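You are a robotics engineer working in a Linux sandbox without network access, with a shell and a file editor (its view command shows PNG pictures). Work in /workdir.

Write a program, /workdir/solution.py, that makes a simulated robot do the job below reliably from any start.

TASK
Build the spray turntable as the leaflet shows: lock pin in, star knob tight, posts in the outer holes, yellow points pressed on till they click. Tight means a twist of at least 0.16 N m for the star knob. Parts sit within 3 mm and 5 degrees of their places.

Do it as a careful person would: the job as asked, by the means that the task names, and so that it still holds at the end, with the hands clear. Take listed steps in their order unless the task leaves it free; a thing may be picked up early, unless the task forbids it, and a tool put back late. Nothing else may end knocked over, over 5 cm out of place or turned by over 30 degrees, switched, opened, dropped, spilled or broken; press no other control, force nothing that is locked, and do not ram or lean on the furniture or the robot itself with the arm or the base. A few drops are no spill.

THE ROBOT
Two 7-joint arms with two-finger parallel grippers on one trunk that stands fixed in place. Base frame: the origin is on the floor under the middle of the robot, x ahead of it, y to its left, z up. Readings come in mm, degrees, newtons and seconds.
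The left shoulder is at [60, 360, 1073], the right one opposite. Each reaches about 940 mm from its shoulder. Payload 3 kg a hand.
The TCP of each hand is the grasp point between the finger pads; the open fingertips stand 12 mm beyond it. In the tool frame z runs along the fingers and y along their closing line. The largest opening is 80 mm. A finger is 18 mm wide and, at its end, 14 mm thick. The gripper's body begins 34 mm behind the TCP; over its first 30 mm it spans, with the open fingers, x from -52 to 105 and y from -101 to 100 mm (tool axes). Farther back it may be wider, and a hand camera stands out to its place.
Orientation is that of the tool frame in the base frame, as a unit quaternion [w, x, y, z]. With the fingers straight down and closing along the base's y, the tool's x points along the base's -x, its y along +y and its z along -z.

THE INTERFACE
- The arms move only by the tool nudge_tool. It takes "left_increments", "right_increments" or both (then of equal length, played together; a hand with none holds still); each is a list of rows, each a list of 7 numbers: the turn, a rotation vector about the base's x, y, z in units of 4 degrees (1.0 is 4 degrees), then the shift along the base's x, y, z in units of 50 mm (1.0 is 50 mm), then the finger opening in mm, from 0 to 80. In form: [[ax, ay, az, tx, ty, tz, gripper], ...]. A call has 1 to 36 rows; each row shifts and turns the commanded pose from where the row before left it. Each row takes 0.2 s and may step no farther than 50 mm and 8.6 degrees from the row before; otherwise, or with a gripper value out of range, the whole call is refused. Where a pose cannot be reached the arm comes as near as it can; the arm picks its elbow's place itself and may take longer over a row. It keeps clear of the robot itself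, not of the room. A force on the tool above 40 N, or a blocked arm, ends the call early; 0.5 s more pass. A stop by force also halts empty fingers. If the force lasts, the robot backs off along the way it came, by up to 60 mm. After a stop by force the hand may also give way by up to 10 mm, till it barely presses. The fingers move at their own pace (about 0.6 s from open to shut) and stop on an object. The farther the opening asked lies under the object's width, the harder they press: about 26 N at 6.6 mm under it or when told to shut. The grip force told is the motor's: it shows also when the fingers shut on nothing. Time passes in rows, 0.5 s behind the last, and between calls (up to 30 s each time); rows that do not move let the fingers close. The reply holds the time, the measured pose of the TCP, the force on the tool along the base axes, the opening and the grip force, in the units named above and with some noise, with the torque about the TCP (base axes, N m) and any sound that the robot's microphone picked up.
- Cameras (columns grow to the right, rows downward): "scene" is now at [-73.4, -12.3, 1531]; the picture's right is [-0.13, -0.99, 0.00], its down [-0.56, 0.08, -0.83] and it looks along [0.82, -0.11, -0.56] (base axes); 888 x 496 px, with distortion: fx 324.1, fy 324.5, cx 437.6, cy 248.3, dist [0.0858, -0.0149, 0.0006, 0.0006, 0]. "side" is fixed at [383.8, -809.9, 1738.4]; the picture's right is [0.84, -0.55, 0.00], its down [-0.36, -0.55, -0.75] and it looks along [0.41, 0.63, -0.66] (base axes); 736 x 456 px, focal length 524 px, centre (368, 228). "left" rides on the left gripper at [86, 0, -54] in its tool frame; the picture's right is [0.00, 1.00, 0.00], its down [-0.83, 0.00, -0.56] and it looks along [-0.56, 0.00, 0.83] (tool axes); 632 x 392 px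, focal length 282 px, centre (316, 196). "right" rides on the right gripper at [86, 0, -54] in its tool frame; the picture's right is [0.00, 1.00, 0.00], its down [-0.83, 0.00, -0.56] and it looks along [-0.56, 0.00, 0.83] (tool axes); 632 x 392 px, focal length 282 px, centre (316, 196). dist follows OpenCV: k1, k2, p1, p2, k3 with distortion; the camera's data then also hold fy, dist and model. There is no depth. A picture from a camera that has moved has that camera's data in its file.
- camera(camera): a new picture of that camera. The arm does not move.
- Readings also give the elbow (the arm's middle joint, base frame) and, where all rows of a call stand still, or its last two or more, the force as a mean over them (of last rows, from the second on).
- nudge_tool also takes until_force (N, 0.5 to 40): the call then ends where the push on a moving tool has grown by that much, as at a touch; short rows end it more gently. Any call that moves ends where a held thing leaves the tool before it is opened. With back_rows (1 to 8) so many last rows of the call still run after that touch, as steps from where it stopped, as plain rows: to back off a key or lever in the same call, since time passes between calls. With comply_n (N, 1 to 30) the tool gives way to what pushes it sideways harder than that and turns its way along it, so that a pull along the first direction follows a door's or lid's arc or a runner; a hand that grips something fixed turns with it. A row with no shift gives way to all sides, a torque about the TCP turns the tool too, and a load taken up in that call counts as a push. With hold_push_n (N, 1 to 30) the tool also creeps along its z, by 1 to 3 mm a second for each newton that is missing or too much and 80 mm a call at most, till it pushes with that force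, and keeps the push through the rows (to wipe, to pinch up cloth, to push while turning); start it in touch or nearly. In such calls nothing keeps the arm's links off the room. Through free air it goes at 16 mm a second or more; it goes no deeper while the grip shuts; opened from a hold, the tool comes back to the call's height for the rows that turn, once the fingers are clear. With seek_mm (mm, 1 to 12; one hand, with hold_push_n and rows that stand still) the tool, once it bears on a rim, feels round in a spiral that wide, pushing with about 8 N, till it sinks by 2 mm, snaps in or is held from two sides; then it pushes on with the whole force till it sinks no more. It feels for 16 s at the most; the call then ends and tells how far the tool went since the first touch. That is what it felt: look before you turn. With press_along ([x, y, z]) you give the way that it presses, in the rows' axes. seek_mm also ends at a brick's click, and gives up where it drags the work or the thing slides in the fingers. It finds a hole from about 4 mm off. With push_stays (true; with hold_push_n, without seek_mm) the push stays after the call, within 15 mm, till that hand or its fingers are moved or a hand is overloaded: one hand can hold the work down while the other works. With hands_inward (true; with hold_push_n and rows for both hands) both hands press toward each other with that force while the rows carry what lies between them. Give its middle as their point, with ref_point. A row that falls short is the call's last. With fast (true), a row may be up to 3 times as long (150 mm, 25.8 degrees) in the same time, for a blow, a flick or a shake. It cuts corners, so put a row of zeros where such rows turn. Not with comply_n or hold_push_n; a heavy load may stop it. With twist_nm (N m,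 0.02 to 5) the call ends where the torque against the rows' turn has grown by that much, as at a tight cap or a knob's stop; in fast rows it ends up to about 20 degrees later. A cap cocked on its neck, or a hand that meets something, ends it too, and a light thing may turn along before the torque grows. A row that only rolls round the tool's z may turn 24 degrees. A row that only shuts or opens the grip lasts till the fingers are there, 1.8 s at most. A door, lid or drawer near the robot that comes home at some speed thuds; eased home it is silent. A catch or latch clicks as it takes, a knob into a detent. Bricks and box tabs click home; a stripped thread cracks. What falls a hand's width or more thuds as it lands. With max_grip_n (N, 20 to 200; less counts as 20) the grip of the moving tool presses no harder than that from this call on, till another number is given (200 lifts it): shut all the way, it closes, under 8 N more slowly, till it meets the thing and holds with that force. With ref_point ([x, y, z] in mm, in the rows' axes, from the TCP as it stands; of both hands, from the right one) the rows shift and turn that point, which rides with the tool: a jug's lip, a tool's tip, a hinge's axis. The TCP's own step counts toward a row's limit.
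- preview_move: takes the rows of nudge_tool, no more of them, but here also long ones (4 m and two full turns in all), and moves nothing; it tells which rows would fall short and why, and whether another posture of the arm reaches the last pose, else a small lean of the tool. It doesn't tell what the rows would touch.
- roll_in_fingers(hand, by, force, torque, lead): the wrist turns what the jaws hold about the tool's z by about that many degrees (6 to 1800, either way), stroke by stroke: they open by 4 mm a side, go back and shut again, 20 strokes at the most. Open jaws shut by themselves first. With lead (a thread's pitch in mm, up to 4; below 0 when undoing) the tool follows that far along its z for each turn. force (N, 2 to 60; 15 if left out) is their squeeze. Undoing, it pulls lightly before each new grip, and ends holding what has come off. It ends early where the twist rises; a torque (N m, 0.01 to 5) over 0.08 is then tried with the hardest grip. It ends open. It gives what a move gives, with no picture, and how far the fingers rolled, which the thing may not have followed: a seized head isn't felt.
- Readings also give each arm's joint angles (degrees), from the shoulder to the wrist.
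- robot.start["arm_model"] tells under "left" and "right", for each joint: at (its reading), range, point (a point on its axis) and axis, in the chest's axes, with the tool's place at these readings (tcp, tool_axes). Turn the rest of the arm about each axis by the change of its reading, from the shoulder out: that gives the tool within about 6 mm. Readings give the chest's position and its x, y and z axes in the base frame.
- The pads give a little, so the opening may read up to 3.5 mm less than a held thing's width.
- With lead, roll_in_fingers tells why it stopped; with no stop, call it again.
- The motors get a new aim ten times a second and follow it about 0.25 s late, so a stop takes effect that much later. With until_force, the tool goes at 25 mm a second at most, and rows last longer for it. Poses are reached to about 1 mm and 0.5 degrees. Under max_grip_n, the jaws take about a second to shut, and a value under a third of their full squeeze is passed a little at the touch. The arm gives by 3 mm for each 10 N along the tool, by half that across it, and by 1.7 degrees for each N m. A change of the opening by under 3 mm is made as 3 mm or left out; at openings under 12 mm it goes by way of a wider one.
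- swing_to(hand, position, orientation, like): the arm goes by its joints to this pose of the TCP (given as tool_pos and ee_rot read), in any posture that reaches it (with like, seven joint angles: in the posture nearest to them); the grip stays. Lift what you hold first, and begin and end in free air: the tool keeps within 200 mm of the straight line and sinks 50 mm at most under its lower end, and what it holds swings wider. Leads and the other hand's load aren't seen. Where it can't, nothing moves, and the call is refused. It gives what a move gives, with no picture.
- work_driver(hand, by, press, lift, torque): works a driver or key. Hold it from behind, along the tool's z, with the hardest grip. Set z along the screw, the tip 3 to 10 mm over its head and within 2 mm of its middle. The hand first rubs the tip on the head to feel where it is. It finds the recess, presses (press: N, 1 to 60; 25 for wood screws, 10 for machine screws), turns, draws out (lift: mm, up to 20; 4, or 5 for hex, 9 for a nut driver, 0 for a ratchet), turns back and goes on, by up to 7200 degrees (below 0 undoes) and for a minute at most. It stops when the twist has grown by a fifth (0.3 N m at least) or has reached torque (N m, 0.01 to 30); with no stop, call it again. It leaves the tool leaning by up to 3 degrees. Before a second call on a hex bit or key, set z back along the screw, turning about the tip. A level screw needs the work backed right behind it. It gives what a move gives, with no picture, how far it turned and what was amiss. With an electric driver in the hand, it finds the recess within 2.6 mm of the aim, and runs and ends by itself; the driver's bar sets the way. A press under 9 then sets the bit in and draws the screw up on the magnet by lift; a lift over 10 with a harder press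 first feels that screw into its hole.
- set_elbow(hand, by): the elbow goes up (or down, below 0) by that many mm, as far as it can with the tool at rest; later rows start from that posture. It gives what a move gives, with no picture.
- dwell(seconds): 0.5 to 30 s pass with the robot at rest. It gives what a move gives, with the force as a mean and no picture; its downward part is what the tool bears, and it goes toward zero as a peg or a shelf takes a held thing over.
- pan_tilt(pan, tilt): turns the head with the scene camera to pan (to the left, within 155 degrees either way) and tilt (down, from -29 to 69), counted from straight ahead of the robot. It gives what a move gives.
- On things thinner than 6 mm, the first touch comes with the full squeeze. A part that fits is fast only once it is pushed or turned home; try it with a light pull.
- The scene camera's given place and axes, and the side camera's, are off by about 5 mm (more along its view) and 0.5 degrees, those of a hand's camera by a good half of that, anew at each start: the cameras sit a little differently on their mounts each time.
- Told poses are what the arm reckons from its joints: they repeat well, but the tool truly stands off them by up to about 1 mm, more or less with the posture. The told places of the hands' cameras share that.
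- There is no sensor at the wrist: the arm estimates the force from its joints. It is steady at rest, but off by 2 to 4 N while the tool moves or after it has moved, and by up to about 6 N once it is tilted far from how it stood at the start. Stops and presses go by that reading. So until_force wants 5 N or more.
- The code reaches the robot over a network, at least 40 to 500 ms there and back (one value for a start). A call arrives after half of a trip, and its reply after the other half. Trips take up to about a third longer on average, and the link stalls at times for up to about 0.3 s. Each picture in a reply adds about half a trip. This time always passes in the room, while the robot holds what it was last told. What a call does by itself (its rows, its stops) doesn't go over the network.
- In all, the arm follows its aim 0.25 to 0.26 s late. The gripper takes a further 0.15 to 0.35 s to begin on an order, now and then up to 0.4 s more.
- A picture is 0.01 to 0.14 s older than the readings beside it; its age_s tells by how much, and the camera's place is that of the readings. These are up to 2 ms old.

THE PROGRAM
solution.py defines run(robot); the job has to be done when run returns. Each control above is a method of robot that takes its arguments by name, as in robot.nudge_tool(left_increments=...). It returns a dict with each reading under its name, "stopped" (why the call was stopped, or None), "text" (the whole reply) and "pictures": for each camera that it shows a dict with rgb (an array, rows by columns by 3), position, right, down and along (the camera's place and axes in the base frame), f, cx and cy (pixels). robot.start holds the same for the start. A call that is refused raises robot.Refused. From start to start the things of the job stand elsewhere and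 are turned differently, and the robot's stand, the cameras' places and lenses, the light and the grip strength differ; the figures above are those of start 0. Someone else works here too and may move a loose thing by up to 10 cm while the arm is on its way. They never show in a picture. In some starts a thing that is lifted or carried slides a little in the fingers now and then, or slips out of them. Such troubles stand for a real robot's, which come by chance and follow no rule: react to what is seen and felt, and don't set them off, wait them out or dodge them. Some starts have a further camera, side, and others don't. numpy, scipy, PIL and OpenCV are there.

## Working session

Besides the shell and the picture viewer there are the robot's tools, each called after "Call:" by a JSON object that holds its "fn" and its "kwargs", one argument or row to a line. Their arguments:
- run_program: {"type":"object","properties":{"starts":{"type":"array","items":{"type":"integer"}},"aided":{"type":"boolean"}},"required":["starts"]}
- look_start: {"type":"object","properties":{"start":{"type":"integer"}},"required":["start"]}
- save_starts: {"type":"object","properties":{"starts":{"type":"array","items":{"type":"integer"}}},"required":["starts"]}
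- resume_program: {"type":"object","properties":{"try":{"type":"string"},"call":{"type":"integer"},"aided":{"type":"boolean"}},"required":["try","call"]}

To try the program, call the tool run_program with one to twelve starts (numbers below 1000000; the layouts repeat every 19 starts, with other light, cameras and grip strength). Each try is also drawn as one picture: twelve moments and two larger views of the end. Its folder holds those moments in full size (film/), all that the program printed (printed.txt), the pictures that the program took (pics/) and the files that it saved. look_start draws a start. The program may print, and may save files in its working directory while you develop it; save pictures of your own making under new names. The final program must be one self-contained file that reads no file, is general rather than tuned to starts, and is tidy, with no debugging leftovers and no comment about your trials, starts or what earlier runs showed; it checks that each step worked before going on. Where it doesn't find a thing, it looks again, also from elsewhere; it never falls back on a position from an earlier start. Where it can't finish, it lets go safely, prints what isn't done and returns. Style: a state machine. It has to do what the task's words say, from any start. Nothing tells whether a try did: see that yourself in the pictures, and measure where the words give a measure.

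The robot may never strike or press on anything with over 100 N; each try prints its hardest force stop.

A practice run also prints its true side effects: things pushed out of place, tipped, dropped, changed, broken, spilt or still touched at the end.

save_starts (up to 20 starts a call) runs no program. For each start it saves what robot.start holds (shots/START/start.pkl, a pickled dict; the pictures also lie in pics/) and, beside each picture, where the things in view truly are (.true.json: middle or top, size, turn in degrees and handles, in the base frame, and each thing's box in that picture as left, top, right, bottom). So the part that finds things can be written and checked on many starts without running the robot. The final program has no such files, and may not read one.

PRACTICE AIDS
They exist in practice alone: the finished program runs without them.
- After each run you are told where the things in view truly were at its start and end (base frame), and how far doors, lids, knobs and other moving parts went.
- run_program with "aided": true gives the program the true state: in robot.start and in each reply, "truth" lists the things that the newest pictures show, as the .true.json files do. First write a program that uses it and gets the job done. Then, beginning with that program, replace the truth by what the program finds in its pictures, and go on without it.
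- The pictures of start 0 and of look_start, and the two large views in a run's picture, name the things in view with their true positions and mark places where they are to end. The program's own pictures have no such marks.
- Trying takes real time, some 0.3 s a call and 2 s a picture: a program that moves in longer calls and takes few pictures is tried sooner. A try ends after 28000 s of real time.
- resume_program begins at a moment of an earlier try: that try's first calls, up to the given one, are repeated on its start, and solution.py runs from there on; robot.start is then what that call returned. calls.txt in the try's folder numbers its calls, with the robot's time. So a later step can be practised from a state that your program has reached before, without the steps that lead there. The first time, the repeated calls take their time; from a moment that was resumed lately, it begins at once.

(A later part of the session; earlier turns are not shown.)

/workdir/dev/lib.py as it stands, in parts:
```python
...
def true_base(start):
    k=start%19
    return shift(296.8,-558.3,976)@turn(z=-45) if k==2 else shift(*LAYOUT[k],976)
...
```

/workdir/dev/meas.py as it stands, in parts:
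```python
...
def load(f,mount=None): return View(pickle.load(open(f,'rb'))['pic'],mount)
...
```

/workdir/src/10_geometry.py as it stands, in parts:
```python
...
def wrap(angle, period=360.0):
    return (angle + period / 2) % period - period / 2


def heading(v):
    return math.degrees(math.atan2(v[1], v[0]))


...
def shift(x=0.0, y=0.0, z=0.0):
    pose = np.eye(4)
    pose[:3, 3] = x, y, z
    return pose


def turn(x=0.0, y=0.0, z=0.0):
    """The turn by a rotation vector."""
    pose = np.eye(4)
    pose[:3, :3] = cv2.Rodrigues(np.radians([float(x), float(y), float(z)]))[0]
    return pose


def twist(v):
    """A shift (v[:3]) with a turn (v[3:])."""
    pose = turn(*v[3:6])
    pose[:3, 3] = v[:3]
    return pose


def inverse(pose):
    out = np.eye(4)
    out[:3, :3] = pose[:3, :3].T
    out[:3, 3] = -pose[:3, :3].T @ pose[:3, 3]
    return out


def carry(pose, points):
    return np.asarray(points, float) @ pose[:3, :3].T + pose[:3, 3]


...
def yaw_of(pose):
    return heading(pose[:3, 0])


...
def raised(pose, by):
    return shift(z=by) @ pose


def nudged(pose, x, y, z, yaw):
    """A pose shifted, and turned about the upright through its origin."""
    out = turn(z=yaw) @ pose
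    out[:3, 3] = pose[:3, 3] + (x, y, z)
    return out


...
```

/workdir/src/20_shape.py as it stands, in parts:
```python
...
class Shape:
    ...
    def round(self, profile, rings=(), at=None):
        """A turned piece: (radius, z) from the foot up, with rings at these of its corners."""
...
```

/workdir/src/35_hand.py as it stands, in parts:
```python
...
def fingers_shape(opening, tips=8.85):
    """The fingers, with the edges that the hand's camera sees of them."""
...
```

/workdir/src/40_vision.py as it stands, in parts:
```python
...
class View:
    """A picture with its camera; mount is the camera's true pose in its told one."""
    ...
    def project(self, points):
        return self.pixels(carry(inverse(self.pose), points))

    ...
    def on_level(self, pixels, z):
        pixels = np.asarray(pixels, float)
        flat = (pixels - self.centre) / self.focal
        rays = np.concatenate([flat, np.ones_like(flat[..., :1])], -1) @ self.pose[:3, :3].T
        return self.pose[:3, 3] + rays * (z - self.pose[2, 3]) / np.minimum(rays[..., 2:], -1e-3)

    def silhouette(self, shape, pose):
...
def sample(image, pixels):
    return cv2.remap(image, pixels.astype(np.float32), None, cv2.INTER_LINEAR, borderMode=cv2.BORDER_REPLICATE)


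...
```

View /workdir/pics/a.png

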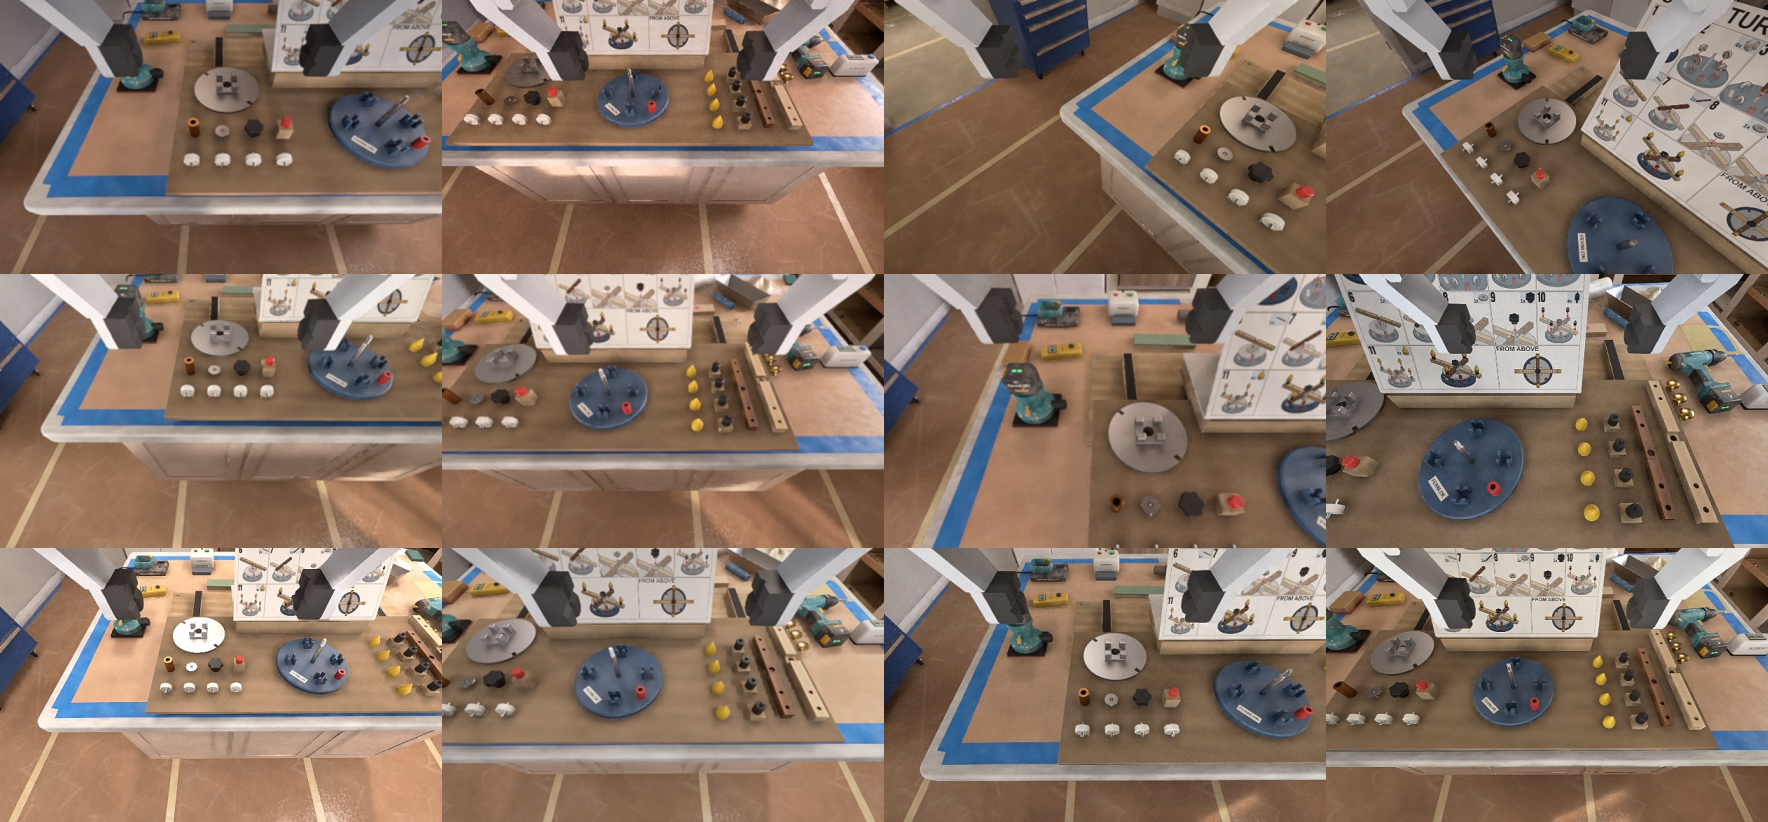

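```bash
cd /workdir; cat > src/45_finding.py <<'E'
# ----------------------------------------------------------------------------
# Finding things
# ----------------------------------------------------------------------------

# Bounds on log brightness, log red/green and log blue/green, counted from the board's.
COLOURS = {
    "white": ((0.2, 9), (-0.3, -0.07), (0.1, 0.32)),
    "steel": ((-0.45, 9), (-0.25, -0.04), (0.08, 0.3)),
    "black": ((-9, -0.3), (-0.2, 0.03), (0.06, 0.32)),
    "bronze": ((-9, 9), (0.2, 9), (-9, -0.2)),
    "red": ((-9, 9), (0.42, 9), (-0.1, 9)),
    "yellow": ((-9, 9), (-0.15, 0.17), (-9, -0.42)),
    "beech": ((0.27, 9), (-0.11, 0.07), (-0.1, 0.1)),
    "walnut": ((-9, 9), (0.045, 0.36), (-0.33, 0.17)),
}
LEVEL = (3, 3, 0.01, 0.01, 0.01, 4)
FINE, WIDE = (3, 2, 2, 1.5), (8, 6, 4, 3, 2, 2)


def colours_of(view):
    logs = np.log(cv2.GaussianBlur(view.rgb, (0, 0), 0.8) + 6)
    return np.dstack([logs.mean(2), logs[..., 0] - logs[..., 1], logs[..., 2] - logs[..., 1]])


def merged(things, frame=SAME, edges=False):
    """One shape, in the frame, from (shape, pose) pairs."""
    whole = Shape()
    for shape, pose in things:
        whole.add(shape, inverse(frame) @ pose, edges)
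    return whole


def refine(views, shape, pose, spread, around=(), frame=None, reaches=WIDE, starts=((0, 0, 0, 0, 0, 0),)):
    """The pose fitted to the pictures and the share of its edges seen; spread and starts count in the frame."""
    frame = shift(*pose[:3, 3]) if frame is None else frame
    local, screen = inverse(frame) @ pose, merged(around)
    sights = []
    for view in views:
        back = inverse(view.pose)
        sights.append((view, shape, lambda v, to=back @ frame: to @ twist(v) @ local, [(screen, back)]))
    values, share = max((fit(sights, start, spread, reaches) for start in starts), key=lambda result: result[1])
    return frame @ twist(values) @ local, share


def grid(x=(0,), y=(0,), z=(0,), rx=(0,), ry=(0,), rz=(0,)):
    return list(itertools.product(x, y, z, rx, ry, rz))


def base_guesses(view):
    """Poses of the base that blue discs with a red spot suggest."""
    _, red, blue = np.moveaxis(colours_of(view), 2, 0)
    eye = view.pose[:3, 3]
    for bound in (-0.1, 0.05, 0.2, 0.35):
        mask = cv2.morphologyEx(np.uint8(blue - red > bound), cv2.MORPH_OPEN, np.ones((3, 3)))
        for contour in cv2.findContours(mask, cv2.RETR_EXTERNAL, cv2.CHAIN_APPROX_SIMPLE)[0]:
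            hull = cv2.convexHull(contour)
            if cv2.contourArea(contour) < 300:
                continue
            within = cv2.fillConvexPoly(np.zeros_like(mask), hull, 1) > 0
            redness = np.where(within, red - np.median(red[within]), 0)
            flat = view.on_level(np.argwhere(within)[:, ::-1], eye[2] - 1)
            radii = 2 * np.sqrt(np.linalg.eigvalsh(np.cov(flat[:, :2].T)))
            if redness.max() < 0.45 or radii[0] < 0.7 * radii[1]:
                continue
            middle = eye + (flat.mean(0) - eye) * BASE_RADIUS / radii[0]
            spot = np.argwhere(redness > 0.75 * redness.max()).mean(0)[::-1]
            socket = view.on_level(spot, middle[2] + 15) - middle
            if 40 < np.linalg.norm(socket[:2]) < 105 and 0 < middle[2] and np.linalg.norm(middle - eye) < 2000:
                yield shift(*(middle - UP * BASE_TOP)) @ turn(z=heading(socket) - 225)


def spot_base(view):
    """The best pose of the base in one picture and the share of its edges seen, or None."""
    fits = [refine([view], BASE.shape, guess, (20, 20, 20, 0.01, 0.01, 10), starts=grid(rz=(-8, 0, 8)))
            for guess in base_guesses(view)]
    return max((found for found in fits if found[1] > 0.3), key=lambda found: found[1], default=None)


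def calibrate(shots, base):
    """A hand camera's mount and the base's pose, from (view, opening) pairs that show the base and the fingers."""
    def in_hand(v):
        return inverse(CAMERA @ twist(v[:6]))

    fingers = [(view, fingers_shape(opening), in_hand, ()) for view, opening in shots]
    spread = [3, 3, 4, 0.01, 0.01, 0.01]
    rough = max((fit(fingers, start, spread, (10, 7, 4, 2)) for start in grid((-2.5, 2.5), (-2.5, 2.5), (-4, 4))),
                key=lambda result: result[1])[0]
    for view, _ in shots:
        view.pose = view.told @ twist(rough)
    base, _ = refine([view for view, _ in shots], BASE.shape, base, (9, 9, 9, 0.01, 0.01, 4), reaches=(14, 10) + WIDE)
    sights = [(view, BASE.shape, lambda v, told=view.told: inverse(told @ twist(v[:6])) @ nudged(base, *v[6:]), ())
              for view, _ in shots]
    values, share = fit(sights + fingers, [*rough, 0, 0, 0, 0], [2, 2, 2, 0.5, 0.5, 0.5, 3, 3, 3, 2], (4, 3) + FINE)
    return twist(values[:6]), nudged(base, *values[6:]), share


class Search:
    """Looks for parts on the board: by colour as seen from above, then by their edges."""
    CELL = 2.0

    def __init__(self, views, bench, known):
        self.views, self.bench, self.known = views, bench, list(known)
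        x, y = np.arange(BOARD_X[0] - 40, BOARD_X[1] + 40, self.CELL), np.arange(-500, 500, self.CELL)
        self.cells = np.stack(np.broadcast_arrays(x[:, None], y, 0.0), -1)
        board = Shape().box((BOARD_X[0] + 10, 120), BOARD_Y, (-1, 0))
        self.clear, self.colours = [], []
        for view in views:
            clear = ~view.silhouette(view.blind, view.pose) & ~view.silhouette(LEAFLET, bench)
            colours = colours_of(view)
            bare = view.silhouette(board, bench) & clear & ~view.silhouette(BASE.shape, bench)
            self.colours.append(colours - np.median(colours[bare if bare.any() else clear], axis=0))
            self.clear.append(clear)

    def likeness(self, colour):
        low, high = np.array(COLOURS[colour], np.float32).T
        softness = np.float32([0.15, 0.04, 0.05])
        return [np.clip(0.5 + np.minimum(c - low, high - c) / softness, 0, 1).prod(2) for c in self.colours]

    def from_above(self, images, z):
        """The mean of the pictures on a level over the board."""
        total, count = 0, 0
        for view, clear, image in zip(self.views, self.clear, images):
            pixels = view.project(carry(self.bench, self.cells + UP * z))
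            seen = sample(np.float32(clear), pixels) * view.inside(pixels, 0)
            total, count = total + sample(image, pixels) * seen, count + seen
        return np.float32(total / np.maximum(count, 1))

    def footprint(self, shape, pose):
        """A filter that answers to the shape's outline from above, round its middle."""
        half = int(np.abs(carry(pose, shape.corners())[:, :2]).max() / self.CELL) + 7
        inside = np.zeros((2 * half + 1, 2 * half + 1), np.uint8)
        for _, _, corners in shape.solids:
            points = (carry(pose, corners)[:, 1::-1] / self.CELL + half) * 8
            cv2.fillConvexPoly(inside, cv2.convexHull(np.int32(points)), 1, shift=3)
        border = cv2.dilate(inside, np.ones((11, 11))) - cv2.dilate(inside, np.ones((5, 5)))
        return np.float32(inside / inside.sum() - 0.5 * border / border.sum())

    def guesses(self, kind, images, level):
        """(pose, whether on a stand) wherever the colours suggest the part."""
        rests = [(rest, False) for rest in kind.rests[1 if kind in (PIN, POST) else 0:]]
        rests += [(shift(z=kind.raised), True)] if kind.stand and level == 0 else []
        for rest, on_stand in rests:
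            middle = carry(rest, kind.middle)
            rest = shift(-middle[0], -middle[1], level) @ rest
            z = level + (carry(rest, kind.shape.corners())[:, 2].max() - level - 8 if on_stand else middle[2])
            top = self.from_above(images, max(z, level + 2))
            upright = abs(rest[2, 2]) > 0.99
            yaws = [0] if upright and kind.is_round or kind is PLATTER else range(0, 180, 3 if kind.width > 0 and kind.middle[2] == 9 else 15)
            answers = np.array([cv2.filter2D(top, -1, self.footprint(kind.shape, turn(z=yaw) @ rest)) for yaw in yaws])
            best = answers.max(0)
            peaks = np.argwhere((best > 0.27) & (best == cv2.dilate(best, np.ones((13, 13)))))
            for i, j in sorted(peaks, key=lambda peak: -best[tuple(peak)])[:6]:
                yaw = yaws[answers[:, i, j].argmax()]
                others = range(0, 180, 10) if kind is PLATTER else (0,) if upright else (0, 180)
                for other in others:
                    yield self.bench @ shift(*self.cells[i, j]) @ turn(z=yaw + other) @ rest, on_stand

    def score(self, kind, images, pose, on_stand):
        around = self.known + ([(kind.stand, raised(pose, -kind.raised))] if on_stand else [])
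        pose, share = refine(self.views, kind.shape, pose, LEVEL, around, reaches=(6, 4, 3, 2))
        fill = []
        for view, clear, image in zip(self.views, self.clear, images):
            inside = view.silhouette(kind.shape, pose) & clear
            fill.append(image[inside & ~view.silhouette(*around[-1])] if on_stand else image[inside])
        fill = np.concatenate(fill)
        return share * min(1.0, fill.mean() / 0.55) if len(fill) > 60 else 0.0, pose, on_stand

    def find(self, kind, count, levels=(0,)):
        """Up to count (pose, whether on a stand) pairs; they count as known from then on."""
        images = self.likeness(kind.colour)
        for view, image in zip(self.views, images):
            for shape, pose in self.known:
                if shape not in (BASE.shape, PLATTER.shape) or kind.colour == "steel":
                    image[view.silhouette(shape, pose)] = 0
        scored = [self.score(kind, images, *guess) for level in levels for guess in self.guesses(kind, images, level)]
        found = []
        for score, pose, on_stand in sorted(scored, key=lambda entry: -entry[0]):
            middle = carry(pose, kind.middle)
            apart = all(np.linalg.norm(middle - carry(other, kind.middle)) > kind.width + 3 for other, _ in found)
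            DEBUG.append((kind.name, score, pose, on_stand, apart))
            if score > 0.3 and apart and len(found) < count:
                found.append((pose, on_stand))
        self.known += [(kind.shape, pose) for pose, _ in found]
        return found
DEBUG=[]
E
cat > dev/t3.py <<'E'
exec(open('/workdir/dev/lib.py').read())
for i in range(19):
    s=pickle.load(open(f'/workdir/shots/{i}/start.pkl','rb')); B=true_base(i); out=[]
    for c in s['pictures']:
        t=time.time(); v=View(s['pictures'][c]); r=spot_base(v)
        out.append('%s '%c[:3]+('none' if r is None else '%s %.0f q%.2f'%((r[0][:3,3]-B[:3,3]).round(),wrap(yaw_of(r[0])-yaw_of(B)),r[1]))+' %.1fs'%(time.time()-t))
    print(i,' | '.join(out))
E
python3 dev/t3.py
```

```text
0 sce [ 8.  8. -7.] 1 q0.61 0.4s | rig [-3. -0. -2.] 6 q0.49 0.4s | lef [-0.  1.  4.] 0 q0.55 0.3s | sid [-5. -6.  3.] 0 q0.58 0.5s
1 sce [-7. -4.  9.] 0 q0.56 0.4s | rig [-1. -0. -2.] 0 q0.65 0.5s | lef [ 795.  958. -565.] -159 q0.34 0.7s | sid [ 8. -1.  0.] 0 q0.57 0.6s
2 sce [-5. -2. -8.] -0 q0.64 0.4s | rig none 0.2s | lef none 0.0s | sid [-2. -3.  2.] 0 q0.65 0.4s
3 sce [-2.  3.  8.] 0 q0.68 0.4s | rig none 0.5s | lef [-1.  3.  1.] -1 q0.49 0.8s | sid [ 2.  2. -4.] 0 q0.61 0.6s
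4 sce [ 4.  2. -1.] 1 q0.60 0.3s | rig [-2.  1.  6.] 0 q0.61 0.7s | lef [ -3.  -8. -14.] 4 q0.36 0.3s | sid [ 4. -7. -1.] -0 q0.61 0.4s
5 sce [-1.  6. -1.] 0 q0.55 0.3s | rig [-7. -6.  2.] 0 q0.49 0.5s | lef [ -3.   2. -10.] -1 q0.35 0.2s | sid [  61.  -74. -140.] -5 q0.36 0.5s
6 sce [-6.  8. 10.] 0 q0.59 0.5s | rig [-0.  2.  1.] 0 q0.64 0.5s | lef [ -4.   4. -17.] 6 q0.41 0.3s | sid [-2. -5.  7.] 0 q0.62 0.8s
7 sce [-5.  6. 14.] 1 q0.61 0.4s | rig [ 1. -7.  3.] -0 q0.61 0.4s | lef [-2. -1. -6.] -0 q0.65 0.8s | sid [ 0. -7.  8.] 0 q0.73 0.4s
8 sce [ -8. -12.   3.] -0 q0.59 0.4s | rig [-4. -0.  3.] 0 q0.51 0.4s | lef [  0.   2. -18.] -0 q0.41 0.3s | sid [-1.  2.  1.] 0 q0.67 0.5s
9 sce [ -1. -12.  15.] -1 q0.57 0.4s | rig [-3. -1. -2.] -1 q0.32 0.6s | lef [ 456.  717. -370.] -87 q0.30 0.3s | sid [  4.  -4. -10.] -0 q0.61 0.6s
10 sce [3. 8. 2.] -0 q0.62 0.6s | rig [-1.  0. -6.] 0 q0.62 0.6s | lef [ -0. -13. -15.] -4 q0.31 0.8s | sid [ 2. -2.  3.] -0 q0.65 0.6s
11 sce [-3.  5. -9.] 0 q0.65 0.5s | rig [ 0. -0. -1.] 0 q0.64 0.4s | lef [-1. -2. -1.] -0 q0.55 0.7s | sid [2. 5. 3.] 0 q0.71 0.5s
12 sce [-4.  0. -5.] 0 q0.61 0.4s | rig [ 1.  2. -6.] 0 q0.61 0.3s | lef [4. 0. 2.] 0 q0.71 0.3s | sid [-3. -4.  1.] -0 q0.65 0.4s
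13 sce [ 8.  7. -7.] 1 q0.67 0.3s | rig [-9. -1.  5.] 0 q0.61 0.4s | lef [5. 3. 2.] 0 q0.70 0.4s | sid [6. 4. 3.] -0 q0.69 0.4s
14 sce [-6. -1.  1.] -0 q0.64 0.3s | rig [-2.  0.  7.] 0 q0.58 0.5s | lef none 0.2s | sid [-1. -8. -4.] -0 q0.63 0.6s
15 sce [3. 2. 8.] -0 q0.54 0.3s | rig [-3. -2.  4.] -0 q0.66 0.7s | lef [2. 1. 2.] 0 q0.62 0.4s | sid none 0.2s
16 sce [ 6.  2. -2.] 0 q0.55 0.3s | rig [-3. -1. -0.] 0 q0.69 0.6s | lef [0. 1. 4.] 0 q0.65 0.4s | sid [-1. -3.  1.] -0 q0.64 0.4s
17 sce [ -4.   4. -12.] 0 q0.62 0.5s | rig [-1. -3. -3.] -0 q0.55 0.5s | lef [ 4.  1. -2.] 0 q0.70 0.7s | sid [ 8. -4.  8.] 0 q0.73 0.3s
18 sce [-6. 12.  4.] 1 q0.59 0.3s | rig [0. 3. 3.] 0 q0.71 0.4s | lef none 0.2s | sid none 0.1s
```

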